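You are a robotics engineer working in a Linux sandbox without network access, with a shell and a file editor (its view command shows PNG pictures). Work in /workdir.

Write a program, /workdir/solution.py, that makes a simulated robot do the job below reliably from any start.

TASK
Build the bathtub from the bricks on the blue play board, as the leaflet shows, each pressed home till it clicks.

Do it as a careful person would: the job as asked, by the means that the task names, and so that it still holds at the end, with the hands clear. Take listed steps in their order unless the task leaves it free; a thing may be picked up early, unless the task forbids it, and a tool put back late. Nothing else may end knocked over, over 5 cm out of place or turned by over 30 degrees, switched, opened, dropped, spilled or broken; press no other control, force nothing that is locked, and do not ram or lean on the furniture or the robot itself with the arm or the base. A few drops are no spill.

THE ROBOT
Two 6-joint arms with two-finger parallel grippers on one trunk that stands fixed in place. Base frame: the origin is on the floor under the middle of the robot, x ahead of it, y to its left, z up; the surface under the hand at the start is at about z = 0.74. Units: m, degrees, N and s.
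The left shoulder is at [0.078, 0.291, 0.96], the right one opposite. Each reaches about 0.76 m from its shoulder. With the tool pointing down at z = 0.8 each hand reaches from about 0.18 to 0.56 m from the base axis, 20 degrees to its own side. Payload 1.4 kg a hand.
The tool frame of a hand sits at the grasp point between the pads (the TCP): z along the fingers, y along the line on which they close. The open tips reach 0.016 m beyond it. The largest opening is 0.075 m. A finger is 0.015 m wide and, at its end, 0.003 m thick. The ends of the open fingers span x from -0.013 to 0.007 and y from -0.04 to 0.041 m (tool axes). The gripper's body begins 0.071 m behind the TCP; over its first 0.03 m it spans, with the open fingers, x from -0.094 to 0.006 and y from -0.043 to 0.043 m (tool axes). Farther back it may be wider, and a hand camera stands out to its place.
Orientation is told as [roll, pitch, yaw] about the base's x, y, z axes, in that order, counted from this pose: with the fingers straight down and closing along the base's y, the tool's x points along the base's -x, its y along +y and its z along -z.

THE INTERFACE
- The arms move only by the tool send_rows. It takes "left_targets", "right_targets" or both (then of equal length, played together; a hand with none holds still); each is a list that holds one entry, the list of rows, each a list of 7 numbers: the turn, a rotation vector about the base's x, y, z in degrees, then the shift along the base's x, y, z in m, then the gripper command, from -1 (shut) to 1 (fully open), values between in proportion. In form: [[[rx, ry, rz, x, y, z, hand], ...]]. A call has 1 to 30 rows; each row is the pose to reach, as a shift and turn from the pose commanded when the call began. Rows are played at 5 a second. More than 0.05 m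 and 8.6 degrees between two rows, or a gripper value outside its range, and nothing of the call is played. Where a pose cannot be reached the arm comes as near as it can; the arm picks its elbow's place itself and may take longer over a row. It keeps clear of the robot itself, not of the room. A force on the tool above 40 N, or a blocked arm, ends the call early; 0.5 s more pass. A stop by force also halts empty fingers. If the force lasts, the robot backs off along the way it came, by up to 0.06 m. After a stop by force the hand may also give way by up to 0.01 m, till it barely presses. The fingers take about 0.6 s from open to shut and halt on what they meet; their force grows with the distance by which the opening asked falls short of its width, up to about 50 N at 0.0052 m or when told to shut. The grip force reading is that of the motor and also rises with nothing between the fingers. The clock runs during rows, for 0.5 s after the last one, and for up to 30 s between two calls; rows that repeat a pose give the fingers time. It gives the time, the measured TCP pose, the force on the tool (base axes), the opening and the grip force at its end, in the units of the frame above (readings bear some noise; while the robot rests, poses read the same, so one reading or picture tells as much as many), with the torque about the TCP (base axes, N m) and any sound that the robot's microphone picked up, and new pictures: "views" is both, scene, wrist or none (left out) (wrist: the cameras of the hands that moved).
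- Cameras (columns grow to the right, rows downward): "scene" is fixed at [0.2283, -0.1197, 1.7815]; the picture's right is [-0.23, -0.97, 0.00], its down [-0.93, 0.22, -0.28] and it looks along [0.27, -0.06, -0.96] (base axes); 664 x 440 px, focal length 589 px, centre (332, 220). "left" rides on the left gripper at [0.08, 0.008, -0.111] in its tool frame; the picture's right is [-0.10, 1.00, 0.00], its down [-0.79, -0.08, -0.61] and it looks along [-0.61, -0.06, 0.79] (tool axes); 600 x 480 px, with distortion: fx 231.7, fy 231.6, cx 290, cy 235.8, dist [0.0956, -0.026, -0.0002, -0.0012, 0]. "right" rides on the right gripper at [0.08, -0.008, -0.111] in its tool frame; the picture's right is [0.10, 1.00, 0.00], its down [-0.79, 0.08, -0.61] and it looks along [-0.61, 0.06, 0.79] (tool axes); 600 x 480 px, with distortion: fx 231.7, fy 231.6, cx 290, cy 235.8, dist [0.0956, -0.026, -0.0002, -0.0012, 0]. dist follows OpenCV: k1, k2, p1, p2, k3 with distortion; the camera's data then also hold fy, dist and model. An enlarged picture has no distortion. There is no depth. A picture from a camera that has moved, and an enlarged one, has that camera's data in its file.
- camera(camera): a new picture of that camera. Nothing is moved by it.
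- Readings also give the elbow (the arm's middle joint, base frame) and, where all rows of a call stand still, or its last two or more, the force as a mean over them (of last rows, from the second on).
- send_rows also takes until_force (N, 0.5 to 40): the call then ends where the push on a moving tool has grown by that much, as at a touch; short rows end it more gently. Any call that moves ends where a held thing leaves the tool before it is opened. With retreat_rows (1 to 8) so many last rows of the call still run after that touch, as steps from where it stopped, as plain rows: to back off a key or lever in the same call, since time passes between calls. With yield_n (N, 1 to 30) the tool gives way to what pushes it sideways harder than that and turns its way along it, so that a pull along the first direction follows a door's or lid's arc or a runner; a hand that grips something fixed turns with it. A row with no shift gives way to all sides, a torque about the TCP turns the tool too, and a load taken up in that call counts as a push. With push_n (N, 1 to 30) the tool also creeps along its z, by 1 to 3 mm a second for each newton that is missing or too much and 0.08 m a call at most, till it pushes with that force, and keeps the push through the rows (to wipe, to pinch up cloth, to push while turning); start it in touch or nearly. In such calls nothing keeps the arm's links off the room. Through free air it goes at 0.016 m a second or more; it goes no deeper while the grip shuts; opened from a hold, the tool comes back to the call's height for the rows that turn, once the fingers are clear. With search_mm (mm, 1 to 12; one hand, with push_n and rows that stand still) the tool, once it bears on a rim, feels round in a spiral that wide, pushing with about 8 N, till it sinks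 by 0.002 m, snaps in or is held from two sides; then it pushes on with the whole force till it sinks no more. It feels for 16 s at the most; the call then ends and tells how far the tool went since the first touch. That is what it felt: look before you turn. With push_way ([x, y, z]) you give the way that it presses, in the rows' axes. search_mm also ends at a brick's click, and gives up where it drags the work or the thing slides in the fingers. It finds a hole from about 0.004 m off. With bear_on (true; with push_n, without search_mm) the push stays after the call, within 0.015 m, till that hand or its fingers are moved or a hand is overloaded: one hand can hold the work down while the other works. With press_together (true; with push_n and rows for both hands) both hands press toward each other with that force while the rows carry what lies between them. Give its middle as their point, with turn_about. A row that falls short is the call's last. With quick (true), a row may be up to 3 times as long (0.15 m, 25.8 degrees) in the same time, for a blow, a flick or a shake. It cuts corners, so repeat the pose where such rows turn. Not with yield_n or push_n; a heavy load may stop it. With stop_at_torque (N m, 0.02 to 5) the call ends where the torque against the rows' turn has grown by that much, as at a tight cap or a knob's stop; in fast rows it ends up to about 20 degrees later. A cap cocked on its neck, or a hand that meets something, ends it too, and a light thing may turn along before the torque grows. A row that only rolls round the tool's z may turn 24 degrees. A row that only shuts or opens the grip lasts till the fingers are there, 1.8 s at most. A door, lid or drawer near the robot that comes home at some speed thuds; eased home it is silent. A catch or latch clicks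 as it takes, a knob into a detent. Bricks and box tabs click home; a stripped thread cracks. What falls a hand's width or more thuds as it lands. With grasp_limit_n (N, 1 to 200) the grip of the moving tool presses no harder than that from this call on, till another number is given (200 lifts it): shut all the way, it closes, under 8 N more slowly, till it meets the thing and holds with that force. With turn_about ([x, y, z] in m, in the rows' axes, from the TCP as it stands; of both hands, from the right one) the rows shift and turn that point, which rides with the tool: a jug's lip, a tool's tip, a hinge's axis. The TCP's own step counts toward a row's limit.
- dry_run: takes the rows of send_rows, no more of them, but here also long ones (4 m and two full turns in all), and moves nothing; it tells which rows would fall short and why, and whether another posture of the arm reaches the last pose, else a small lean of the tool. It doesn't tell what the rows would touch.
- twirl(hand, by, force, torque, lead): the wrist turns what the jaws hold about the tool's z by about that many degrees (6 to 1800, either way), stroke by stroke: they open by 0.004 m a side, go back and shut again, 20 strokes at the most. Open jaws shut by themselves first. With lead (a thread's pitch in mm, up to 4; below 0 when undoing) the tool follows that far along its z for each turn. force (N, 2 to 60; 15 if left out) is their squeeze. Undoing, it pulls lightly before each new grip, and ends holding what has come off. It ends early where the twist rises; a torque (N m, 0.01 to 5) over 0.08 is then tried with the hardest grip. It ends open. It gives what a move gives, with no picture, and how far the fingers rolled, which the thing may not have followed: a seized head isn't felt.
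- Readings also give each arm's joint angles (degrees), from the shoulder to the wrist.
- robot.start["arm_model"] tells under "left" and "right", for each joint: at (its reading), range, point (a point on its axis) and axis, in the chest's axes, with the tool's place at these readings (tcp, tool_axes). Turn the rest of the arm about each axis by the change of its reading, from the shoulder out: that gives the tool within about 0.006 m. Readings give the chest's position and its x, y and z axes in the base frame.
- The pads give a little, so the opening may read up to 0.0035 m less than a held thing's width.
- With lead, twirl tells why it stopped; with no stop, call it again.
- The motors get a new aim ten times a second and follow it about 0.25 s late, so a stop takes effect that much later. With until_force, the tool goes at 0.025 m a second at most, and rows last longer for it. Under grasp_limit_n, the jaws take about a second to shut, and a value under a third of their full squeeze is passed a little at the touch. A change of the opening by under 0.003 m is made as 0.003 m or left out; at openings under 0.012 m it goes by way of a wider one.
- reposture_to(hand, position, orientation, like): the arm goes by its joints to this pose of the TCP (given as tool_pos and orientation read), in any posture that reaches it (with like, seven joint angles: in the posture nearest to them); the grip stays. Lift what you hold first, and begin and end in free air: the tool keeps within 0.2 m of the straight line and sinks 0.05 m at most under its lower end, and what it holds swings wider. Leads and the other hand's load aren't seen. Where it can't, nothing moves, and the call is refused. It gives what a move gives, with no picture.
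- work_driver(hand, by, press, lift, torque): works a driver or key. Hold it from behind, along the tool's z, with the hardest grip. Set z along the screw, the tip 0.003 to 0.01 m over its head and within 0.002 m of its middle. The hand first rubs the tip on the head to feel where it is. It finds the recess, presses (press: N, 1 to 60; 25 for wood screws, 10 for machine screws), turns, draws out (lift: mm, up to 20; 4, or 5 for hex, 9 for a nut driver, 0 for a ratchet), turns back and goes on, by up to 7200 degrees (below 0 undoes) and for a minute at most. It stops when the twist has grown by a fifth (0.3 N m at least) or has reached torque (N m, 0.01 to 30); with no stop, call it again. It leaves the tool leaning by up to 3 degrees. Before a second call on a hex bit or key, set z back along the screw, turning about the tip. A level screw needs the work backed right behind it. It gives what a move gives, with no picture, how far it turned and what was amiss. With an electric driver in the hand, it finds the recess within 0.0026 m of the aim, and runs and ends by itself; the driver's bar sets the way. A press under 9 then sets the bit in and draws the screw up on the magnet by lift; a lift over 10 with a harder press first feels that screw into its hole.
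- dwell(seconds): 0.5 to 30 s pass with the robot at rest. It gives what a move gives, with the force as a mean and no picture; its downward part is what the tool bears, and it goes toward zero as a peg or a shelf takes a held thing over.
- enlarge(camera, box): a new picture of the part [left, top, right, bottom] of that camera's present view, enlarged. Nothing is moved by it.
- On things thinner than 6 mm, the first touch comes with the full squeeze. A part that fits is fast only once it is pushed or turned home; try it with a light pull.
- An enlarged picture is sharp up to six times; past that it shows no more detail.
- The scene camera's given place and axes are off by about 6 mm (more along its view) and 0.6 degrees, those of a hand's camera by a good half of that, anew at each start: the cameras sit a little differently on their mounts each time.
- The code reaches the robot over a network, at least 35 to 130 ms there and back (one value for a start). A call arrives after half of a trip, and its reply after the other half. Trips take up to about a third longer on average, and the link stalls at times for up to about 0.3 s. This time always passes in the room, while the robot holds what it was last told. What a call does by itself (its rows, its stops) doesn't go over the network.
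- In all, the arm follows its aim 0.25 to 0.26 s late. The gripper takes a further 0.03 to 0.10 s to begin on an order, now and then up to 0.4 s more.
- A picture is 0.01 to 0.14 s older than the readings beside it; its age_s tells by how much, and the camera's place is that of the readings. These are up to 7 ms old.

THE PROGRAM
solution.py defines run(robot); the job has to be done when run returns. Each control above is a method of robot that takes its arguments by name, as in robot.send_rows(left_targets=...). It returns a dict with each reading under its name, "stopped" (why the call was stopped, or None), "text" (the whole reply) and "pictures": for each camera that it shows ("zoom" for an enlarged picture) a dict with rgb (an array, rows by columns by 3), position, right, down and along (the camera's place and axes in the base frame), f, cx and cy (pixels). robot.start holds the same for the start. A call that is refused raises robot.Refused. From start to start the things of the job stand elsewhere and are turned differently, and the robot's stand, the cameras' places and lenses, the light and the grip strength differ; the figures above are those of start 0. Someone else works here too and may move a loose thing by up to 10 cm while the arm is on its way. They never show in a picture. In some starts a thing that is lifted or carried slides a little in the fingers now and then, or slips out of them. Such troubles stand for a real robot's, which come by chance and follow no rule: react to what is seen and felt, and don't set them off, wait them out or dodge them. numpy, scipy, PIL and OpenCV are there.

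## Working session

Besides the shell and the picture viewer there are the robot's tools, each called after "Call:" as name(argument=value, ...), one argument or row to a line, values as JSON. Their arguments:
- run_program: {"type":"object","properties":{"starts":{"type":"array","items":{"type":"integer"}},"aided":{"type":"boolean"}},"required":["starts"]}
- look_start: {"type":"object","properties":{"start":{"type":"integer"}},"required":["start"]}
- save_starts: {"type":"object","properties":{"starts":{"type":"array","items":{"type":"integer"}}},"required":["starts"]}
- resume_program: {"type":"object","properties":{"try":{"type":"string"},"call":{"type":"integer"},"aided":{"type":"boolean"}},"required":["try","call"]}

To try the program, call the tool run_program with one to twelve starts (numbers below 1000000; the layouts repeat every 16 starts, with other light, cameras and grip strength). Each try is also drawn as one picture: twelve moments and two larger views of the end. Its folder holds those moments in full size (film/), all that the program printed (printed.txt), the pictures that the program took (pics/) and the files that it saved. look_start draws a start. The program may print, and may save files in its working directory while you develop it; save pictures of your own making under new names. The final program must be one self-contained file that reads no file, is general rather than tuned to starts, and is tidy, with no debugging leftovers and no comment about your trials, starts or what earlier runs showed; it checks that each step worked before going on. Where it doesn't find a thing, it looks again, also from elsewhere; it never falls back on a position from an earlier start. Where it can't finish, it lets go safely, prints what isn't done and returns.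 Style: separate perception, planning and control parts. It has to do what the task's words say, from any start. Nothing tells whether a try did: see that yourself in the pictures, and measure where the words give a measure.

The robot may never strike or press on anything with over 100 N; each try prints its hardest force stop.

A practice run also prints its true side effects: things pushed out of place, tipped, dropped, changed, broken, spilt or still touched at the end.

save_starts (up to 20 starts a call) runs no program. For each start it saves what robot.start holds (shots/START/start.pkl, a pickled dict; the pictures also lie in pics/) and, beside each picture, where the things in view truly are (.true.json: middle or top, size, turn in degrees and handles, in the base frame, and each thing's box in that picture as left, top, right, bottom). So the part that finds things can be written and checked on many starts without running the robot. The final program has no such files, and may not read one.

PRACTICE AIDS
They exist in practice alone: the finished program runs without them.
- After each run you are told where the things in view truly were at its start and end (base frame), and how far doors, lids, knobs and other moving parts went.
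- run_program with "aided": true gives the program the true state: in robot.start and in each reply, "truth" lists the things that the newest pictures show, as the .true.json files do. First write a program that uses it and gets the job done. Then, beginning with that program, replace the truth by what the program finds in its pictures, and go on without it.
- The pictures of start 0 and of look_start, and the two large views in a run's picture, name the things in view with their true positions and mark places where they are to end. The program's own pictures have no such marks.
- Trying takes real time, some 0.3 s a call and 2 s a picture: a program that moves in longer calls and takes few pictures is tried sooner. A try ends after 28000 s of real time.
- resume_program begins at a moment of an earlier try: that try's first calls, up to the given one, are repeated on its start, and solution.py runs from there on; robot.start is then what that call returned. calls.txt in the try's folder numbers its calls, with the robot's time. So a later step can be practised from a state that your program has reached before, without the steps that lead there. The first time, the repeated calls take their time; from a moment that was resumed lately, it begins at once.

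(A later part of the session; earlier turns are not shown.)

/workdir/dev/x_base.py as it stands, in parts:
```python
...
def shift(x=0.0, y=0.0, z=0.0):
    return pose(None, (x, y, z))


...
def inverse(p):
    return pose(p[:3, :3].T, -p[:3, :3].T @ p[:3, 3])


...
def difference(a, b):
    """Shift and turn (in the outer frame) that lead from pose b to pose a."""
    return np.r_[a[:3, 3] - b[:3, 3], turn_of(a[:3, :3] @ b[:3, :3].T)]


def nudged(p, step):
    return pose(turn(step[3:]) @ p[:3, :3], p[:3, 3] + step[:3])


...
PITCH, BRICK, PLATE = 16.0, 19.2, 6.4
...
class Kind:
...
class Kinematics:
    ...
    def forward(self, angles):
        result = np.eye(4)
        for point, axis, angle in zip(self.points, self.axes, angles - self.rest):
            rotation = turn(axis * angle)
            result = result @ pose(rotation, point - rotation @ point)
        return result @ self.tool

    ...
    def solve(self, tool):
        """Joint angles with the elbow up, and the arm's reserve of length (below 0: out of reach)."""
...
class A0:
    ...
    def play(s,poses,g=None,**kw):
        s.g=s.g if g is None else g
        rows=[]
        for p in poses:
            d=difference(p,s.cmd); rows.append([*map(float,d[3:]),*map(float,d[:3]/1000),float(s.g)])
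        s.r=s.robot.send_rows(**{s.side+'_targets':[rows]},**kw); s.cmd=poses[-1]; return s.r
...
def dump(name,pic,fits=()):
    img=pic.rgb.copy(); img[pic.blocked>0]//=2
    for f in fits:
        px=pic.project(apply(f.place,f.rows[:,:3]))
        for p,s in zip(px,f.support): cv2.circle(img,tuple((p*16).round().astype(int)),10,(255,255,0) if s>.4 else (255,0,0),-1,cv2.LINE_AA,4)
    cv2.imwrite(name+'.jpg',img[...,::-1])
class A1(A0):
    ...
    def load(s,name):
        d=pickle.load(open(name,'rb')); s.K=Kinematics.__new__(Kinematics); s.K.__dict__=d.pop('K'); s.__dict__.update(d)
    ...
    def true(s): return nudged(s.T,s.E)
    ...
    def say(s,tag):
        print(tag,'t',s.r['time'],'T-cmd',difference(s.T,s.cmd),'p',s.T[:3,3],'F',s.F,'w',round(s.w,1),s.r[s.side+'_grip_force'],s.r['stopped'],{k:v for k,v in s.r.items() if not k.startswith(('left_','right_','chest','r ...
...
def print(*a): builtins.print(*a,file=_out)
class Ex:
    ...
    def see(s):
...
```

```bash
cd /workdir; grep -v err runs/017_start4/out.txt
```

```text
one
[[ 1.71  3.44  7.23 -0.38 -1.29  0.06]
 [ 3.6   4.56 10.42 -0.14 -1.4   0.21]
 [ 5.55  3.25 12.26 -0.28 -1.62 -0.01]
 [ 4.92  2.48 10.46 -0.05 -1.51 -0.17]
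 [ 5.48  3.4   9.06 -0.26 -1.62  0.12]
 [ 5.26  2.78 12.54 -0.11 -1.42  0.33]
 [ 4.37  2.98 11.55 -0.29 -1.24 -0.18]
 [ 6.24  3.43 10.17 -0.31 -1.44  0.04]]
q [ 0.46 -1.16 -0.47  0.21  0.36  0.4 ] [0.09 0.24 0.69 0.48 0.11 0.15]
sd [1.34 0.58 1.63 0.11 0.13 0.17]
[[ 2.86  5.42 10.96 -1.84 -0.32  1.89]
 [ 4.13  3.57 11.34 -1.7  -0.47  1.51]
 [ 4.1   3.84 12.95 -1.81 -0.34  1.93]
 [ 5.42  4.49 10.82 -1.96 -0.41  1.68]]
two
[[ 3.57  2.05  9.29 -0.22 -1.13 -0.12]
 [ 4.71  1.9   9.4  -0.36 -1.44  0.08]
 [ 4.61  1.65  9.58 -0.32 -1.28  0.11]
 [ 4.12  3.02  9.55 -0.23 -1.18 -0.04]
 [ 4.9   2.18  9.35 -0.33 -1.37 -0.09]
 [ 2.78  2.07  9.78 -0.17 -1.02 -0.26]
 [ 3.68  0.74  9.12 -0.13 -0.98 -0.12]
 [ 2.24  0.94  7.41 -0.18 -0.7   0.04]]
q [ 0.28 -0.96 -0.5   0.35  0.35  0.33] [0.09 0.12 0.16 0.15 0.1  0.14]
sd [0.89 0.68 0.7  0.08 0.23 0.11]
[[ 3.99  2.88 10.12 -2.02 -0.38  1.68]
 [ 3.5   4.03 10.33 -1.96 -0.14  1.55]
 [ 2.07  2.92 10.52 -1.76  0.    1.36]
 [ 1.79  2.06  8.19 -1.84  0.28  1.73]]
small
[[ 1.88  2.13  3.68 -0.16 -0.69 -0.02]
 [ 0.82  1.98  7.35 -0.29 -0.97 -0.05]
 [ 2.3   0.25  7.21 -0.39 -1.13  0.2 ]
 [ 4.15  0.81 11.46 -0.32 -1.6   0.17]
 [ 1.89  1.16  5.15 -0.11 -1.06  0.17]
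 [ 2.66  2.07 10.68 -0.05 -1.26  0.08]
 [ 3.99  1.67 12.98 -0.12 -1.29 -0.26]
 [ 4.25  2.44  9.49 -0.34 -1.51  0.02]]
q [ 0.27 -1.29  0.27 -0.15  0.33  0.22] [0.07 0.32 0.44 0.37 0.13 0.18]
sd [1.18 0.71 3.   0.12 0.27 0.14]
[[-0.51  3.12  7.21 -1.91  0.21  1.58]
 [ 3.2   2.11 11.85 -1.97 -0.5   1.88]
 [ 1.6   3.02 10.38 -1.71 -0.08  1.73]
 [ 2.4   3.03  9.02 -1.98 -0.34  1.65]]
big
[[ 1.9   1.02  7.12 -0.46 -0.65 -0.19]
 [ 1.69 -0.05  6.71 -0.66 -0.86 -0.11]
 [ 2.59  2.27  8.25 -0.71 -0.92 -0.05]
 [ 3.56  0.62  8.62 -0.56 -0.96 -0.21]
 [ 2.98 -0.08 10.42 -0.48 -1.19  0.1 ]
 [ 3.18  0.61  9.15 -0.64 -1.06 -0.24]
 [ 2.44  0.61  8.13 -0.27 -0.83 -0.09]
 [ 2.34 -0.38  9.57 -0.33 -1.32 -0.1 ]]
q [ 0.23 -1.07 -0.12  0.25  0.6   0.33] [0.12 0.3  0.43 0.29 0.15 0.16]
sd [0.59 0.77 1.15 0.15 0.2  0.1 ]
[[ 0.92  0.93  7.39 -2.31  0.19  1.49]
 [ 2.75  1.33  9.45 -2.27  0.09  1.39]
 [ 2.56  1.3  10.01 -2.27 -0.07  1.42]
 [ 1.57  0.46 10.26 -2.05 -0.23  1.53]]
```

```bash
cd /workdir; cat > /tmp/e.py <<'EOF'
def run(robot):
    e=Ex(robot,'/workdir/runs/010_start4',Kind('y',4,2,BRICK)); a=e.a; K=a.K
    a.play([shift(0,0,-5)@a.cmd]); a.say('down'); e.see()
    c=a.cmd
    for d in [(0,2),(0,4),(0,6),(0,8),(0,4),(0,0),(0,-2),(0,-4),(0,-6),(0,-2),(-3,-2),(-6,-2),(-8,-2),(-10,-2),(-12,-2),(-6,-2),(0,-2),(2,-2),(4,-2),(6,-2)]:
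        a.play([shift(*d,0)@c]); a.say(str(d)); e.see()
EOF
cat dev/x_base.py /tmp/e.py > solution.py
```

```text
(no output)
```

Call:
resume_program(
  try="010_start4",
  call=24,
)

```text
start 4: the program ran to its end; ended at 49 s after 42 calls; force stops 0; side effects: tub model is still touched; picture: runs/018_start4/film.png
truly, at the start (base frame, m): green base plate middle [0.507, -0.221, 0.753], turned 91.0 degrees; yellow two-by-four brick middle [0.449, -0.017, 0.759], turned 98.0 degrees; yellow two-by-four brick middle [0.464, 0.15, 0.759], turned -89.0 degrees; white two-by-eight building plate middle [0.435, -0.401, 0.752], turned 53.0 degrees; white two-by-eight building plate middle [0.523, 0.024, 0.753], turned 91.0 degrees; blue two-by-three building plate middle [0.595, -0.6, 0.753], turned -168.0 degrees; blue two-by-three building plate middle [0.619, -0.341, 0.753], turned -156.0 degrees; white one-by-six brick middle [0.514, -0.453, 0.759], turned 90.0 degrees; white one-by-six brick middle [0.639, -0.029, 0.759], turned 108.0 degrees; white one-by-four brick middle [0.558, -0.479, 0.759], turned -69.0 degrees; white one-by-four brick middle [0.493, -0.095, 0.759], turned -91.0 degrees; pink round brick middle [0.578, 0.018, 0.759], turned -168.0 degrees; brown one-by-four building plate middle [0.516, 0.148, 0.753], turned 88.0 degrees; purple one-by-two brick middle [0.616, -0.481, 0.759], turned 46.0 degrees; red round brick middle [0.592, -0.059, 0.759], turned 72.0 degrees; blue round brick middle [0.57, 0.157, 0.759], turned -171.0 degrees
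truly, at the end (base frame, m): green base plate middle [0.507, -0.221, 0.753], turned 91.0 degrees; yellow two-by-four brick middle [0.508, -0.255, 0.77], turned 1.0 degrees; yellow two-by-four brick middle [0.464, 0.15, 0.759], turned -89.0 degrees; white two-by-eight building plate middle [0.435, -0.401, 0.752], turned 53.0 degrees; white two-by-eight building plate middle [0.523, 0.024, 0.753], turned 91.0 degrees; blue two-by-three building plate middle [0.595, -0.6, 0.753], turned -168.0 degrees; blue two-by-three building plate middle [0.619, -0.341, 0.753], turned -156.0 degrees; white one-by-six brick middle [0.514, -0.453, 0.759], turned 90.0 degrees; white one-by-six brick middle [0.639, -0.029, 0.759], turned 107.0 degrees; white one-by-four brick middle [0.558, -0.479, 0.759], turned -69.0 degrees; white one-by-four brick middle [0.493, -0.095, 0.759], turned -91.0 degrees; pink round brick middle [0.578, 0.018, 0.759], turned -169.0 degrees; brown one-by-four building plate middle [0.516, 0.148, 0.753], turned 88.0 degrees; purple one-by-two brick middle [0.616, -0.481, 0.759], turned 46.0 degrees; grey one-by-two brick middle [0.476, -0.606, 0.759], turned -72.0 degrees; red round brick middle [0.592, -0.059, 0.759], turned 72.0 degrees
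```

```bash
cd /workdir; cat runs/018_start4/out.txt | sed 's/ w 30.*//; s/held.*E/E/' | paste - - | cut -c1-260
```

```text
down t 28.2 T-cmd [ 4.04  1.43  8.95  0.13 -0.91  0.42] p [ 508.  -254.8  785.7] F [2.7 0.3 4.3]	   err [ 0.1  -0.59  5.25  0.31 -0.05  0.17] E [-0.95  1.32  0.85 -1.52  1.03  1.7 ] 0.86 0.77
(0, 2) t 29.3 T-cmd [ 3.54  0.33  9.05  0.13 -0.81  0.42] p [ 507.5 -253.9  785.8] F [-0.9 -0.6  2.6]	   err [ 0.11 -0.66  5.25  0.23 -0.03  0.06] E [-0.44  0.39  0.74 -1.54  0.94  1.63] 0.87 0.76
(0, 4) t 30.4 T-cmd [ 3.64 -0.67  8.95  0.13 -0.81  0.52] p [ 507.6 -252.9  785.7] F [-1.5  0.1  1.8]	   err [ 0.16 -0.71  5.18  0.19 -0.03 -0.05] E [-0.51 -0.63  0.81 -1.56  0.95  1.44] 0.86 0.77
(0, 6) t 31.5 T-cmd [ 3.44 -1.97  9.15  0.03 -0.91  0.42] p [ 507.4 -252.2  785.9] F [-1.6 -1.7  3.2]	   err [ 0.05 -0.76  5.31  0.13  0.03 -0.14] E [-0.31 -1.36  0.61 -1.56  1.    1.35] 0.87 0.76
(0, 8) t 32.6 T-cmd [ 3.44 -3.67  9.15 -0.07 -0.91  0.22] p [ 507.4 -251.9  785.9] F [ 0.1 -1.3  2.9]	   err [ 0.16 -0.88  5.19 -0.03 -0.01 -0.39] E [-0.3  -1.68  0.6  -1.55  1.02  1.4 ] 0.86 0.75
(0, 4) t 33.8 T-cmd [ 3.64 -0.17  9.25 -0.07 -0.91  0.22] p [ 507.6 -252.4  786. ] F [2.9 0.8 3.3]	   err [ 0.08 -0.9   5.24 -0.06  0.13 -0.39] E [-0.47 -1.17  0.47 -1.54  1.04  1.41] 0.86 0.75
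(0, 0) t 34.7 T-cmd [ 3.84  1.63  8.85 -0.07 -0.91  0.02] p [ 507.8 -254.6  785.6] F [-0.3 -0.3  3.7]	   err [ 0.07 -0.95  5.28 -0.17  0.08 -0.47] E [-0.68  1.05  0.88 -1.53  1.04  1.63] 0.86 0.77
(0, -2) t 35.8 T-cmd [ 3.94  3.33  8.95 -0.07 -0.91  0.02] p [ 507.9 -254.9  785.7] F [1.4 0.5 3.2]	   err [ 0.15 -0.9   5.17 -0.08 -0.01 -0.44] E [-0.79  1.35  0.78 -1.54  1.01  1.63] 0.87 0.76
(0, -4) t 36.9 T-cmd [ 4.04  5.13  8.95  0.03 -0.91  0.02] p [ 508.  -255.1  785.7] F [0.8 0.3 3.6]	   err [ 0.17 -0.82  5.12  0.11  0.01 -0.3 ] E [-0.89  1.49  0.78 -1.52  1.04  1.65] 0.87 0.76
(0, -6) t 37.9 T-cmd [ 3.94  6.43  9.15  0.43 -0.91  0.02] p [ 507.9 -255.8  785.9] F [1.9 1.4 3.8]	   err [ 0.09 -0.83  5.28  0.53  0.1  -0.25] E [-0.76  1.96  0.61 -1.52  1.06  1.6 ] 0.86 0.75
(0, -2) t 38.9 T-cmd [ 3.84  2.93  9.15  0.43 -0.91 -0.08] p [ 507.8 -255.3  785.9] F [1.8 0.9 3.2]	   err [ 0.07 -0.85  5.27  0.54  0.13 -0.27] E [-0.69  1.44  0.62 -1.5   1.06  1.7 ] 0.86 0.76
(-3, -2) t 40.0 T-cmd [ 6.74  3.03  9.35  0.42 -1.41  0.03] p [ 507.7 -255.2  786.1] F [3.6 0.7 4.4]	   err [ 0.06 -0.95  5.5   0.43 -0.36 -0.4 ] E [-0.84  1.31  0.64 -1.47  1.05  1.58] 0.87 0.75
(-6, -2) t 41.1 T-cmd [ 8.94  2.73  9.45  0.51 -1.91  0.03] p [ 506.9 -255.5  786.2] F [4.8 0.6 4. ]	   err [-0.22 -0.93  5.32  0.57 -0.8  -0.35] E [-0.63  1.56  0.44 -1.53  1.01  1.57] 0.86 0.76
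(-8, -2) t 42.0 T-cmd [10.14  4.23  9.65  0.51 -2.21  0.13] p [ 506.1 -254.   786.4] F [5.3 0.3 3.7]	   err [-0.51 -0.92  5.48  0.68 -1.08 -0.26] E [-0.23  0.    0.35 -1.49  1.03  1.46] 0.86 0.76
(-10, -2) t 43.0 T-cmd [11.44  2.83  9.35  0.51 -2.11  0.03] p [ 505.4 -255.4  786.1] F [4.2 1.2 4. ]	   err [-1.16 -1.1   5.39  0.46 -1.16 -0.41] E [-0.26  1.34  0.63 -1.5   0.92  1.56] 0.86 0.76
(-12, -2) t 44.0 T-cmd [12.24  2.83  9.45  0.51 -2.41  0.03] p [ 504.2 -255.4  786.2] F [4.5 0.9 4.8]	   err [-2.74 -1.2   5.42  0.57 -1.29 -0.35] E [-0.73  1.18  0.58 -1.51  1.02  1.54] 0.86 0.75
(-6, -2) t 45.2 T-cmd [ 4.44  2.63  8.95  0.42 -1.41  0.03] p [ 502.4 -255.6  785.7] F [-3.6 -0.8  1.8]	   err [-3.65 -1.21  5.11  0.69 -0.45 -0.19] E [ 0.57  1.31  0.76 -1.44  0.86  1.66] 0.87 0.73
(0, -2) t 46.2 T-cmd [-0.46  2.63  8.65  0.34 -0.41  0.02] p [ 503.5 -255.6  785.4] F [-3.  -0.9  1.2]	   err [-3.63 -1.3   5.15  0.47  0.64 -0.27] E [ 0.06  1.35  1.09 -1.43  0.94  1.69] 0.86 0.74
(2, -2) t 47.3 T-cmd [-1.96  2.33  8.75  0.34 -0.11 -0.08] p [ 504.  -255.9  785.5] F [-2.5  0.1  1.5]	   err [-3.51 -1.29  5.38  0.44  0.99 -0.26] E [-0.16  1.67  1.22 -1.49  0.99  1.78] 0.86 0.74
(4, -2) t 48.4 T-cmd [-3.06  2.83  8.95  0.34  0.09  0.02] p [ 504.9 -255.4  785.7] F [-4.9 -0.5  2.6]	   err [-2.37 -1.2   5.5   0.47  1.19 -0.17] E [ 0.22  1.23  1.07 -1.48  0.98  1.69] 0.86 0.75
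(6, -2) t 49.4 T-cmd [-2.86  2.93  8.85  0.34  0.09  0.02] p [ 507.1 -255.3  785.6] F [-4.2 -0.3  1.7]	   err [-0.46 -1.13  5.39  0.49  1.26 -0.16] E [-0.01  1.2   1.03 -1.48  1.06  1.73] 0.86 0.75
```

```bash
cd /workdir; cat > /tmp/e.py <<'EOF'
def run(robot):
    e=Ex(robot,'/workdir/runs/010_start4',Kind('y',4,2,BRICK)); a=e.a; K=a.K
    a.play([shift(0,0,15)@a.cmd,shift(0,0,35)@a.cmd]); a.play([a.T]); log=[]
    for j,amps in ((0,np.arange(.5,1.7,.15)),(2,np.arange(1.4,3.6,.3)),(3,np.arange(1.,2.8,.2)),(4,np.arange(1.,2.8,.2)),(5,np.arange(.8,2.6,.2))):
        for A in amps:
            out=[]
            for s in (1,1,-1,-1):
                q=a.q; T=a.T; d=np.zeros(6); d[j]=s*A
                a.play([K.forward(q+d),K.forward(q)]); dq=a.q-q; out.append(dq[j]); log.append((j,s*A,dq,difference(a.T,T)))
                dq[j]=0; out.append(abs(dq).max())
            print(j,round(A,2),np.array(out[::2]),np.array(out[1::2]))
    pickle.dump(log,open('log.pkl','wb'))
EOF
cat dev/x_base.py /tmp/e.py > solution.py
```

```text
(no output)
```

Call:
resume_program(
  try="010_start4",
  call=24,
)

```text
start 4: the program ran to its end; ended at 198 s after 174 calls; force stops 0; side effects: tub model is still touched; picture: runs/019_start4/film.png
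truly, at the start (base frame, m): green base plate middle [0.507, -0.221, 0.753], turned 91.0 degrees; yellow two-by-four brick middle [0.449, -0.017, 0.759], turned 98.0 degrees; yellow two-by-four brick middle [0.464, 0.15, 0.759], turned -89.0 degrees; white two-by-eight building plate middle [0.435, -0.401, 0.752], turned 53.0 degrees; white two-by-eight building plate middle [0.523, 0.024, 0.753], turned 91.0 degrees; blue two-by-three building plate middle [0.595, -0.6, 0.753], turned -168.0 degrees; blue two-by-three building plate middle [0.619, -0.341, 0.753], turned -156.0 degrees; white one-by-six brick middle [0.514, -0.453, 0.759], turned 90.0 degrees; white one-by-six brick middle [0.639, -0.029, 0.759], turned 108.0 degrees; white one-by-four brick middle [0.558, -0.479, 0.759], turned -69.0 degrees; white one-by-four brick middle [0.493, -0.095, 0.759], turned -91.0 degrees; pink round brick middle [0.578, 0.018, 0.759], turned -168.0 degrees; brown one-by-four building plate middle [0.516, 0.148, 0.753], turned 88.0 degrees; purple one-by-two brick middle [0.616, -0.481, 0.759], turned 46.0 degrees; red round brick middle [0.592, -0.059, 0.759], turned 72.0 degrees; blue round brick middle [0.57, 0.157, 0.759], turned -171.0 degrees
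truly, at the end (base frame, m): green base plate middle [0.504, -0.221, 0.753], turned 91.0 degrees; yellow two-by-four brick middle [0.477, -0.252, 0.793], turned 3.0 degrees; yellow two-by-four brick middle [0.464, 0.15, 0.759], turned -89.0 degrees; white two-by-eight building plate middle [0.435, -0.401, 0.752], turned 53.0 degrees; white two-by-eight building plate middle [0.523, 0.024, 0.753], turned 91.0 degrees; blue two-by-three building plate middle [0.619, -0.341, 0.753], turned -156.0 degrees; white one-by-six brick middle [0.514, -0.453, 0.759], turned 90.0 degrees; white one-by-six brick middle [0.639, -0.029, 0.759], turned 107.0 degrees; white one-by-four brick middle [0.558, -0.479, 0.759], turned -69.0 degrees; white one-by-four brick middle [0.493, -0.095, 0.759], turned -91.0 degrees; pink round brick middle [0.578, 0.018, 0.759], turned -169.0 degrees; brown one-by-four building plate middle [0.516, 0.148, 0.753], turned 88.0 degrees; purple one-by-two brick middle [0.616, -0.481, 0.759], turned 46.0 degrees; grey one-by-two brick middle [0.476, -0.606, 0.759], turned -72.0 degrees; red round brick middle [0.592, -0.059, 0.759], turned 72.0 degrees; blue round brick middle [0.57, 0.157, 0.759], turned -171.0 degrees
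```

```bash
cd /workdir; cat runs/019_start4/out.txt
```

```text
0 0.5 [-0.03  0.03  0.04  0.03] [0.14 0.1  0.04 0.1 ]
0 0.65 [ 0.06  0.08 -0.01 -0.14] [0.15 0.08 0.11 0.08]
0 0.8 [ 0.06  0.14 -0.05 -0.01] [0.19 0.04 0.13 0.17]
0 0.95 [ 0.15  0.07  0.   -0.02] [0.18 0.03 0.14 0.62]
0 1.1 [-0.02  0.11 -0.13 -0.06] [0.25 0.14 0.1  0.1 ]
0 1.25 [ 0.28  0.25 -0.25 -0.13] [0.11 0.55 0.19 0.15]
0 1.4 [ 0.49  0.24 -0.41 -0.21] [0.07 0.12 0.12 0.24]
0 1.55 [ 0.32  0.18 -0.46 -0.29] [0.48 0.38 0.28 0.19]
2 1.4 [ 0.53  0.47 -0.08  0.27] [0.08 0.09 0.09 0.31]
2 1.7 [ 0.49  0.11 -0.32  0.23] [0.42 0.12 0.11 0.28]
2 2.0 [ 0.28  0.27 -0.51 -0.14] [0.1  0.33 0.12 0.25]
2 2.3 [ 0.57  0.62 -0.41 -0.75] [0.1  0.08 0.09 0.06]
2 2.6 [ 0.12  0.78 -0.48 -0.05] [0.02 0.09 0.19 0.13]
2 2.9 [ 0.44 -0.16 -0.8  -0.47] [0.14 0.22 0.17 0.17]
2 3.2 [ 0.35  1.02 -0.06 -0.55] [0.24 0.12 0.17 0.06]
2 3.5 [-0.42  0.27  0.04 -0.57] [0.56 0.27 0.18 0.22]
3 1.0 [ 0.19 -0.08  0.08  0.19] [0.25 0.06 0.04 0.1 ]
3 1.2 [ 0.16  0.3  -0.15 -0.27] [0.09 0.2  0.21 0.07]
3 1.4 [ 0.81  0.65 -0.05 -0.06] [0.68 0.39 0.06 0.11]
3 1.6 [ 0.43  0.25 -0.12  0.05] [0.07 0.07 0.18 0.1 ]
3 1.8 [ 0.75  0.14 -0.39 -0.35] [0.15 0.15 0.15 0.18]
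3 2.0 [ 0.71  0.28 -0.44 -0.58] [0.06 0.16 0.07 0.07]
3 2.2 [ 0.57  0.5  -0.55 -0.44] [0.27 0.05 0.09 0.14]
3 2.4 [ 0.03  0.55 -0.06 -0.07] [0.11 0.06 0.21 0.09]
3 2.6 [ 0.64  0.37 -0.64  0.04] [0.19 0.24 0.16 0.1 ]
4 1.0 [ 0.11  0.1  -0.1  -0.21] [0.16 0.01 0.22 0.08]
4 1.2 [ 0.1  -0.01 -0.3  -0.21] [0.17 0.08 0.04 0.11]
4 1.4 [ 0.31  0.3  -0.19 -0.3 ] [0.09 0.03 0.13 0.14]
4 1.6 [ 0.31  0.38 -0.4  -0.3 ] [0.08 0.17 0.15 0.11]
4 1.8 [ 0.5   0.3  -0.4  -0.41] [0.14 0.05 0.05 0.14]
4 2.0 [ 0.28  0.31 -0.5  -0.49] [0.27 0.06 0.16 0.4 ]
4 2.2 [ 0.27  0.29 -0.3  -0.42] [0.42 0.23 0.18 0.3 ]
4 2.4 [ 0.31  0.38 -0.51 -0.41] [0.28 0.15 0.08 0.13]
4 2.6 [ 0.2   0.42 -0.48 -0.38] [0.27 0.49 0.72 0.13]
5 0.8 [ 0.12  0.11 -0.08 -0.11] [0.14 0.11 0.29 0.09]
5 1.0 [ 0.06  0.11 -0.12 -0.07] [0.08 0.1  0.11 0.04]
5 1.2 [ 0.23  0.2  -0.41 -0.4 ] [0.08 0.02 0.11 0.09]
5 1.4 [ 0.3   0.24 -0.34 -0.25] [0.13 0.16 0.1  0.11]
5 1.6 [ 0.32  0.17 -0.3  -0.36] [0.08 0.17 0.12 0.04]
5 1.8 [ 0.28  0.09 -0.49 -0.47] [0.08 0.16 0.1  0.08]
5 2.0 [ 0.24  0.44 -0.47 -0.35] [0.12 0.15 0.07 0.13]
5 2.2 [ 0.34  0.53 -0.3  -0.37] [0.13 0.09 0.08 0.13]
5 2.4 [ 0.14  0.2  -0.47 -0.42] [0.09 0.16 0.15 0.24]
```

```bash
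cd /workdir; cat > /tmp/e.py <<'EOF'
BIAS=np.array([-.85,0,1.0,0,0,0])
def jac(K,q,point):
    T=K.forward(q); L=inverse(T)@point
    return np.array([difference(K.forward(q+.1*d)@L,T@L)*10 for d in np.eye(6)]).T
def run(robot):
    e=Ex(robot,'/workdir/runs/010_start4',Kind('y',4,2,BRICK)); a=e.a; K=a.K; e.see()
    J=jac(K,a.q,a.T@e.H); print(J)
    for lift,press in ((1.6,1.6),(2.2,1.6),(2.2,2.2)):
      q=a.q.copy()
      for k in range(5):
        a.play([K.forward(q+[0,d,0,0,0,0]) for d in (-lift,-lift)]); print('up',a.q-q,difference(a.T,K.forward(q)))
        a.play([K.forward(q+[0,d,0,0,0,0]) for d in (0,press*.7,press)]); print('dn',a.q-q,difference(a.T,K.forward(q)),a.F); e.see()
EOF
cat dev/x_base.py /tmp/e.py > solution.py
```

```text
(no output)
```

Call:
resume_program(
  try="010_start4",
  call=24,
)

```text
start 4: the program ran to its end; ended at 64 s after 46 calls; force stops 0; side effects: tub model is still touched; picture: runs/020_start4/film.png
truly, at the start (base frame, m): green base plate middle [0.507, -0.221, 0.753], turned 91.0 degrees; yellow two-by-four brick middle [0.449, -0.017, 0.759], turned 98.0 degrees; yellow two-by-four brick middle [0.464, 0.15, 0.759], turned -89.0 degrees; white two-by-eight building plate middle [0.435, -0.401, 0.752], turned 53.0 degrees; white two-by-eight building plate middle [0.523, 0.024, 0.753], turned 91.0 degrees; blue two-by-three building plate middle [0.595, -0.6, 0.753], turned -168.0 degrees; blue two-by-three building plate middle [0.619, -0.341, 0.753], turned -156.0 degrees; white one-by-six brick middle [0.514, -0.453, 0.759], turned 90.0 degrees; white one-by-six brick middle [0.639, -0.029, 0.759], turned 108.0 degrees; white one-by-four brick middle [0.558, -0.479, 0.759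], turned -69.0 degrees; white one-by-four brick middle [0.493, -0.095, 0.759], turned -91.0 degrees; pink round brick middle [0.578, 0.018, 0.759], turned -168.0 degrees; brown one-by-four building plate middle [0.516, 0.148, 0.753], turned 88.0 degrees; purple one-by-two brick middle [0.616, -0.481, 0.759], turned 46.0 degrees; red round brick middle [0.592, -0.059, 0.759], turned 72.0 degrees; blue round brick middle [0.57, 0.157, 0.759], turned -171.0 degrees
truly, at the end (base frame, m): green base plate middle [0.507, -0.221, 0.753], turned 91.0 degrees; yellow two-by-four brick middle [0.507, -0.254, 0.77], turned 1.0 degrees; yellow two-by-four brick middle [0.464, 0.15, 0.759], turned -89.0 degrees; white two-by-eight building plate middle [0.435, -0.401, 0.752], turned 53.0 degrees; white two-by-eight building plate middle [0.523, 0.024, 0.753], turned 91.0 degrees; blue two-by-three building plate middle [0.595, -0.6, 0.753], turned -168.0 degrees; blue two-by-three building plate middle [0.619, -0.341, 0.753], turned -156.0 degrees; white one-by-six brick middle [0.514, -0.453, 0.759], turned 90.0 degrees; white one-by-six brick middle [0.639, -0.029, 0.759], turned 107.0 degrees; white one-by-four brick middle [0.558, -0.479, 0.759], turned -69.0 degrees; white one-by-four brick middle [0.493, -0.095, 0.759], turned -91.0 degrees; pink round brick middle [0.578, 0.018, 0.759], turned -168.0 degrees; brown one-by-four building plate middle [0.516, 0.148, 0.753], turned 88.0 degrees; purple one-by-two brick middle [0.616, -0.481, 0.759], turned 45.0 degrees; grey one-by-two brick middle [0.476, -0.606, 0.759], turned -72.0 degrees; red round brick middle [0.592, -0.059, 0.759], turned 72.0 degrees
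```

```bash
cd /workdir; cat runs/020_start4/out.txt | sed 's/held.*E/E/'
```

```text
   err [ 0.07 -0.6   5.29  0.32 -0.02  0.18] E [-0.84  1.02  0.64 -1.52  1.04  1.71] 0.86 0.76
[[-0.81 -3.52 -5.89 -4.68  0.3   0.01]
 [ 7.84 -0.31 -0.52 -0.41 -3.37  0.76]
 [ 0.   -7.52 -3.58  0.65 -0.12  0.01]
 [-0.   -0.09 -0.09 -0.09 -1.    0.02]
 [ 0.    1.    1.    1.   -0.09  0.02]
 [ 1.    0.    0.   -0.   -0.02 -1.  ]]
up [ 0.02 -0.43  0.03  0.09 -0.07 -0.08] [ 0.68  0.41  3.2   0.1  -0.3   0.1 ]
dn [ 0.01 -0.23  0.48 -0.47 -0.18 -0.1 ] [-0.02  0.51 -0.3   0.2  -0.2   0.1 ] [-0.7 -0.4  2.6]
   err [ 0.77 -0.59  5.43  0.24 -0.2   0.13] E [-0.24  0.57  1.07 -1.69  0.94  1.59] 0.86 0.76
up [ 0.   -0.43  0.29 -0.17 -0.07 -0.1 ] [ 0.38  0.21  2.1   0.1  -0.3   0.1 ]
dn [ 0.13  0.06 -0.04 -0.02 -0.   -0.07] [-0.02  1.01 -0.3   0.    0.    0.2 ] [ 0.6 -0.2  2.4]
   err [ 0.36 -0.62  5.28  0.25  0.1   0.21] E [-0.5   0.02  0.88 -1.5   0.98  1.5 ] 0.87 0.76
up [ 0.08 -0.17 -0.05  0.21 -0.1  -0.12] [-0.22  0.81  1.6   0.1  -0.    0.2 ]
dn [ 0.12  0.42 -0.64  0.52 -0.03 -0.08] [-0.12  1.01 -0.5   0.    0.3   0.2 ] [-3.2 -0.3  1.7]
   err [ 0.29 -0.65  5.12  0.21  0.33  0.21] E [-0.39  0.01  0.97 -1.54  0.93  1.52] 0.86 0.75
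up [ 0.08 -0.09 -0.55  0.54  0.01 -0.02] [ 0.88  0.71  3.   -0.   -0.1   0.1 ]
dn [ 0.07  0.2  -0.27  0.07 -0.   -0.03] [ 0.48  0.61 -0.5   0.    0.    0.1 ] [ 0.1 -0.7  1.8]
   err [ 1.04 -0.63  5.02  0.18  0.34  0.15] E [-0.34  0.44  0.94 -1.5   1.01  1.61] 0.87 0.76
up [ 0.08 -0.06 -0.26  0.21 -0.09 -0.12] [ 0.58  0.91  1.5   0.1  -0.1   0.2 ]
dn [ 0.06  0.07  0.02  0.01 -0.01 -0.04] [-0.42  0.41 -0.6   0.    0.1   0.1 ] [-2.5  0.3  1.7]
   err [ 0.52 -0.68  4.91  0.21  0.3   0.17] E [-0.    0.56  0.99 -1.52  0.93  1.61] 0.86 0.76
up [ 0.   -0.58  0.02  0.05 -0.05  0.  ] [ 1.38  0.31  4.3   0.1  -0.5   0.  ]
dn [ 0.18 -0.25  0.41 -0.36  0.02 -0.03] [-0.12  1.31  0.2  -0.   -0.2   0.2 ] [2.  0.5 2.7]
   err [ 0.07 -0.77  5.04  0.05  0.33  0.21] E [-0.28 -0.76  0.81 -1.55  1.07  1.43] 0.86 0.76
up [ 0.06 -0.73  0.41 -0.18 -0.05 -0.04] [ 0.68  0.71  3.9   0.1  -0.5   0.1 ]
dn [ 0.16  0.03 -0.09  0.16 -0.01 -0.04] [-0.42  1.21  0.2   0.    0.1   0.2 ] [ 0.4 -0.5  2.6]
   err [-0.18 -0.77  5.14  0.16  0.6   0.26] E [-0.07 -0.69  0.84 -1.53  1.05  1.46] 0.86 0.76
up [ 0.06 -0.59 -0.45  0.43 -0.04 -0.04] [ 2.28  0.81  6.3   0.1  -0.6   0.1 ]
dn [ 0.09  0.15 -0.27  0.22 -0.01 -0.01] [-0.02  0.71 -0.    0.    0.1   0.1 ] [-1.5 -0.5  2.1]
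   err [ 0.35 -0.61  5.03  0.23  0.71  0.33] E [ 0.04 -0.09  0.98 -1.5   0.95  1.57] 0.86 0.76
up [ 0.22 -0.59 -0.7   0.49 -0.02  0.02] [ 3.28  2.11  7.3   0.1  -0.8   0.2 ]
dn [ 0.17 -0.16  0.24 -0.18  0.01 -0.03] [-0.22  1.31  0.2  -0.   -0.1   0.2 ] [-0.2 -0.1  2.1]
   err [-0.07 -0.61  5.17  0.24  0.69  0.4 ] E [-0.08 -0.69  0.73 -1.51  0.98  1.46] 0.86 0.75
up [-0.07 -0.91  0.52 -0.32 -0.14 -0.07] [ 1.28 -0.09  4.8   0.2  -0.7   0.01]
dn [-0.02 -0.23  0.47 -0.35 -0.09 -0.12] [-0.42  0.01 -0.2   0.1  -0.1   0.1 ] [-1.8  0.5  3.3]
   err [-0.13 -0.64  5.    0.22  0.53  0.33] E [-0.13  0.59  1.09 -1.59  0.91  1.57] 0.86 0.76
up [-0.02 -0.64  0.15 -0.12 -0.04  0.08] [ 1.58  0.21  4.2   0.1  -0.6  -0.1 ]
dn [-0.03  0.04 -0.09 -0.05  0.01  0.07] [ 0.58 -0.19 -0.   -0.   -0.1  -0.1 ] [1.2 0.4 3.8]
   err [-0.25 -0.66  5.09  0.35  0.68  0.41] E [-0.72  0.73  1.04 -1.6   1.02  1.66] 0.86 0.75
up [ 0.01 -0.92  0.34 -0.02 -0.04  0.01] [ 0.98  0.31  5.7   0.1  -0.6   0.  ]
dn [ 0.07 -0.4   0.82 -0.61  0.02  0.07] [-0.72  0.51 -0.3  -0.   -0.2   0.  ] [ 0.3 -0.6  5.1]
   err [-0.78 -0.74  5.    0.52  0.4   0.35] E [-0.11 -0.09  1.25 -1.55  1.    1.56] 0.86 0.76
up [-0.08 -1.19  1.2  -0.62 -0.04  0.02] [-0.32 -0.49  4.2   0.1  -0.6  -0.1 ]
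dn [-0.01 -0.22  0.51 -0.19 -0.01 -0.01] [-1.32 -0.19 -0.3   0.    0.1   0.  ] [-2.6 -0.5  4.6]
   err [-1.47 -0.79  5.23  0.5   0.69  0.51] E [ 0.01  0.56  1.33 -1.62  0.96  1.6 ] 0.87 0.75
up [ 0.1  -0.76  0.4   0.05 -0.07  0.  ] [-0.22  1.01  4.3   0.1  -0.3   0.1 ]
dn [ 0.08 -0.05  0.26  0.1   0.07  0.08] [-1.72  0.31 -0.5  -0.1   0.3  -0.  ] [-4.3 -0.2  3. ]
   err [-1.4  -0.85  5.13  0.44  0.65  0.47] E [ 0.45  0.03  1.5  -1.5   0.93  1.62] 0.87 0.75
up [-0.09 -0.67  0.13  0.23 -0.07  0.  ] [ 0.38 -0.49  4.7   0.1  -0.3  -0.1 ]
dn [-0.03  0.04  0.17  0.1  -0.03 -0.03] [-1.42 -0.29 -0.8   0.    0.3   0.  ] [-0.9  0.3  6. ]
   err [-1.33 -0.89  4.97  0.46  0.41  0.48] E [ 0.05  0.58  1.62 -1.62  0.9   1.62] 0.86 0.75
```

```bash
cd /workdir; cat > /tmp/e.py <<'EOF'
BIAS=np.array([-.8,0,1.0,0,0,0.1])
def jac(K,q,point):
    T=K.forward(q); L=inverse(T)@point
    return np.array([difference(K.forward(q+.1*d)@L,T@L)*10 for d in np.eye(6)]).T
def run(robot):
    e=Ex(robot,'/workdir/runs/010_start4',Kind('y',4,2,BRICK)); a=e.a; K=a.K
    import io,contextlib
    c=shift(0,0,-3)@a.cmd; rng=np.random.default_rng(1); log=[]
    for trial in range(6):
        t=nudged(c,np.r_[rng.uniform(-1.5,1.5,2),0,0,0,rng.uniform(-.5,.5)])
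        a.play([shift(0,0,z)@t for z in (15,30,30,22,14,9,5,2,0)]); e.see()
        qc=np.array(a.r['right_joint angles'])[[0,1,3,4,5,6]]; J=jac(K,qc,a.T@e.H)
        for k in range(10):
            err=e.err-BIAS
            if err[2]<3.75: print('ENGAGED',k); break
            d=np.zeros(6); use=[3,4,5]
            d[use]=np.linalg.solve(J[[0,1,5]][:,use],-err[[0,1,5]])
            A=np.sign(d)*(np.array([0,0,0,.8,.7,.6])*(abs(d)>np.array([1,1,1,.04,.04,.12]))+1.2*np.minimum(abs(d),.3))
            qc=qc+d; up=np.array([0,-2.0,0,0,0,0]); dn=np.array([0,1.6,0,0,0,0])
            a.play([K.forward(x) for x in (qc+up-d,qc+up+A,qc+up*.7,qc+dn*.5,qc+dn)]); e.see()
            print('   want',-err[[0,1,5]],'got',(e.err-BIAS-err)[[0,1,5]],'d',d[3:],'F',a.F)
            log.append((trial,k,err,e.err-BIAS,d,A))
    pickle.dump(log,open('log.pkl','wb'))
EOF
cat dev/x_base.py /tmp/e.py > solution.py
```

```text
(no output)
```

Call:
resume_program(
  try="010_start4",
  call=24,
)

```text
start 4: the program ran to its end; ended at 45 s after 14 calls; force stops 0; side effects: tub model is still touched; picture: runs/021_start4/film.png
truly, at the start (base frame, m): green base plate middle [0.507, -0.221, 0.753], turned 91.0 degrees; yellow two-by-four brick middle [0.449, -0.017, 0.759], turned 98.0 degrees; yellow two-by-four brick middle [0.464, 0.15, 0.759], turned -89.0 degrees; white two-by-eight building plate middle [0.435, -0.401, 0.752], turned 53.0 degrees; white two-by-eight building plate middle [0.523, 0.024, 0.753], turned 91.0 degrees; blue two-by-three building plate middle [0.595, -0.6, 0.753], turned -168.0 degrees; blue two-by-three building plate middle [0.619, -0.341, 0.753], turned -156.0 degrees; white one-by-six brick middle [0.514, -0.453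, 0.759], turned 90.0 degrees; white one-by-six brick middle [0.639, -0.029, 0.759], turned 108.0 degrees; white one-by-four brick middle [0.558, -0.479, 0.759], turned -69.0 degrees; white one-by-four brick middle [0.493, -0.095, 0.759], turned -91.0 degrees; pink round brick middle [0.578, 0.018, 0.759], turned -168.0 degrees; brown one-by-four building plate middle [0.516, 0.148, 0.753], turned 88.0 degrees; purple one-by-two brick middle [0.616, -0.481, 0.759], turned 46.0 degrees; red round brick middle [0.592, -0.059, 0.759], turned 72.0 degrees; blue round brick middle [0.57, 0.157, 0.759], turned -171.0 degrees
truly, at the end (base frame, m): green base plate middle [0.505, -0.222, 0.753], turned 91.0 degrees; yellow two-by-four brick middle [0.505, -0.254, 0.769], turned 1.0 degrees; yellow two-by-four brick middle [0.464, 0.15, 0.759], turned -89.0 degrees; white two-by-eight building plate middle [0.435, -0.401, 0.752], turned 53.0 degrees; white two-by-eight building plate middle [0.523, 0.024, 0.753], turned 91.0 degrees; blue two-by-three building plate middle [0.595, -0.6, 0.753], turned -168.0 degrees; blue two-by-three building plate middle [0.619, -0.341, 0.753], turned -156.0 degrees; white one-by-six brick middle [0.514, -0.453, 0.759], turned 90.0 degrees; white one-by-six brick middle [0.639, -0.029, 0.759], turned 108.0 degrees; white one-by-four brick middle [0.558, -0.479, 0.759], turned -69.0 degrees; white one-by-four brick middle [0.493, -0.095, 0.759], turned -91.0 degrees; pink round brick middle [0.578, 0.018, 0.759], turned -168.0 degrees; brown one-by-four building plate middle [0.516, 0.148, 0.753], turned 88.0 degrees; purple one-by-two brick middle [0.616, -0.481, 0.759], turned 45.0 degrees; grey one-by-two brick middle [0.476, -0.606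, 0.759], turned -72.0 degrees; red round brick middle [0.592, -0.059, 0.759], turned 72.0 degrees
```

```bash
cd /workdir; cat runs/021_start4/out.txt | sed 's/held.*//'
```

```text
   err [-0.96 -0.44  5.5   0.3  -0.05 -0.25] 
   err [-0.77  0.01  4.1   0.55  0.17  0.17] 
   want [0.16 0.44 0.35] got [0.18 0.45 0.42] d [-0.05 -0.2  -0.35] F [-0.4 -1.2  2.3]
ENGAGED 1
   err [-0.77 -0.01  4.09  0.46  0.2   0.17] 
ENGAGED 0
   err [-0.74  0.01  4.07  0.35  0.21  0.18] 
ENGAGED 0
   err [-0.75  0.04  4.11  0.37  0.3   0.24] 
ENGAGED 0
   err [-0.77  0.01  4.13  0.34  0.34  0.19] 
ENGAGED 0
   err [-0.78  0.02  4.16  0.36  0.3   0.22] 
ENGAGED 0
```

```bash
cd /workdir; ls runs/016_start4/pics | tail -4; cat runs/016_start4/pics/$(ls runs/016_start4/pics | tail -2 | head -1); python3 - <<'EOF'
import json,glob,numpy as np
for s in range(16):
    things={}
    for f in glob.glob(f'/workdir/shots/{s}/pics/*.true.json')+glob.glob(f'/workdir/shots/{s}/*.true.json'):
        d=json.load(open(f))
        if s==0: print(f,type(d), (d if isinstance(d,list) else d.get('things',d))[0])
        for t in (d if isinstance(d,list) else d['things']):
            things[(t['name'],tuple(t.get('centre',t.get('middle',[0]))))]=t
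    print(s,len(things),sorted({k[0] for k in things if 'brick' not in k[0] and 'plate' not in k[0]}))
EOF
```

```text
072_zoom.json
072_zoom.png
075_zoom.json
075_zoom.png
{"position": [0.4245, -0.2599, 0.8868], "right": [-0.0948, 0.9955, 0.0077], "down": [0.7783, 0.0693, 0.6241], "along": [0.6207, 0.0652, -0.7813], "f": 674.0, "cx": 295.3, "cy": 315.9, "age_s": 0.045}/workdir/shots/0/pics/000_scene.true.json <class 'dict'> {'name': 'green base plate', 'centre': [0.455, -0.21, 0.753], 'size': [0.16, 0.096, 0.011], 'yaw': -44.0, 'tilt': 0, 'foot_top_z': [0.747, 0.758], 'box': [313, 202, 402, 302]}
/workdir/shots/0/pics/000_right.true.json <class 'dict'> {'name': 'green base plate', 'centre': [0.455, -0.21, 0.753], 'size': [0.16, 0.096, 0.011], 'yaw': -44.0, 'tilt': 0, 'foot_top_z': [0.747, 0.758], 'box': [381, 216, 471, 281]}
/workdir/shots/0/pics/000_left.true.json <class 'dict'> {'name': 'green base plate', 'centre': [0.455, -0.21, 0.753], 'size': [0.16, 0.096, 0.011], 'yaw': -44.0, 'tilt': 0, 'foot_top_z': [0.747, 0.758], 'box': [36, 186, 132, 276]}
0 16 []
1 16 []
2 16 []
3 16 []
4 16 []
5 16 []
6 16 []
7 16 []
8 16 []
9 16 []
10 16 []
11 16 []
12 16 []
13 16 []
14 16 []
15 16 []
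```

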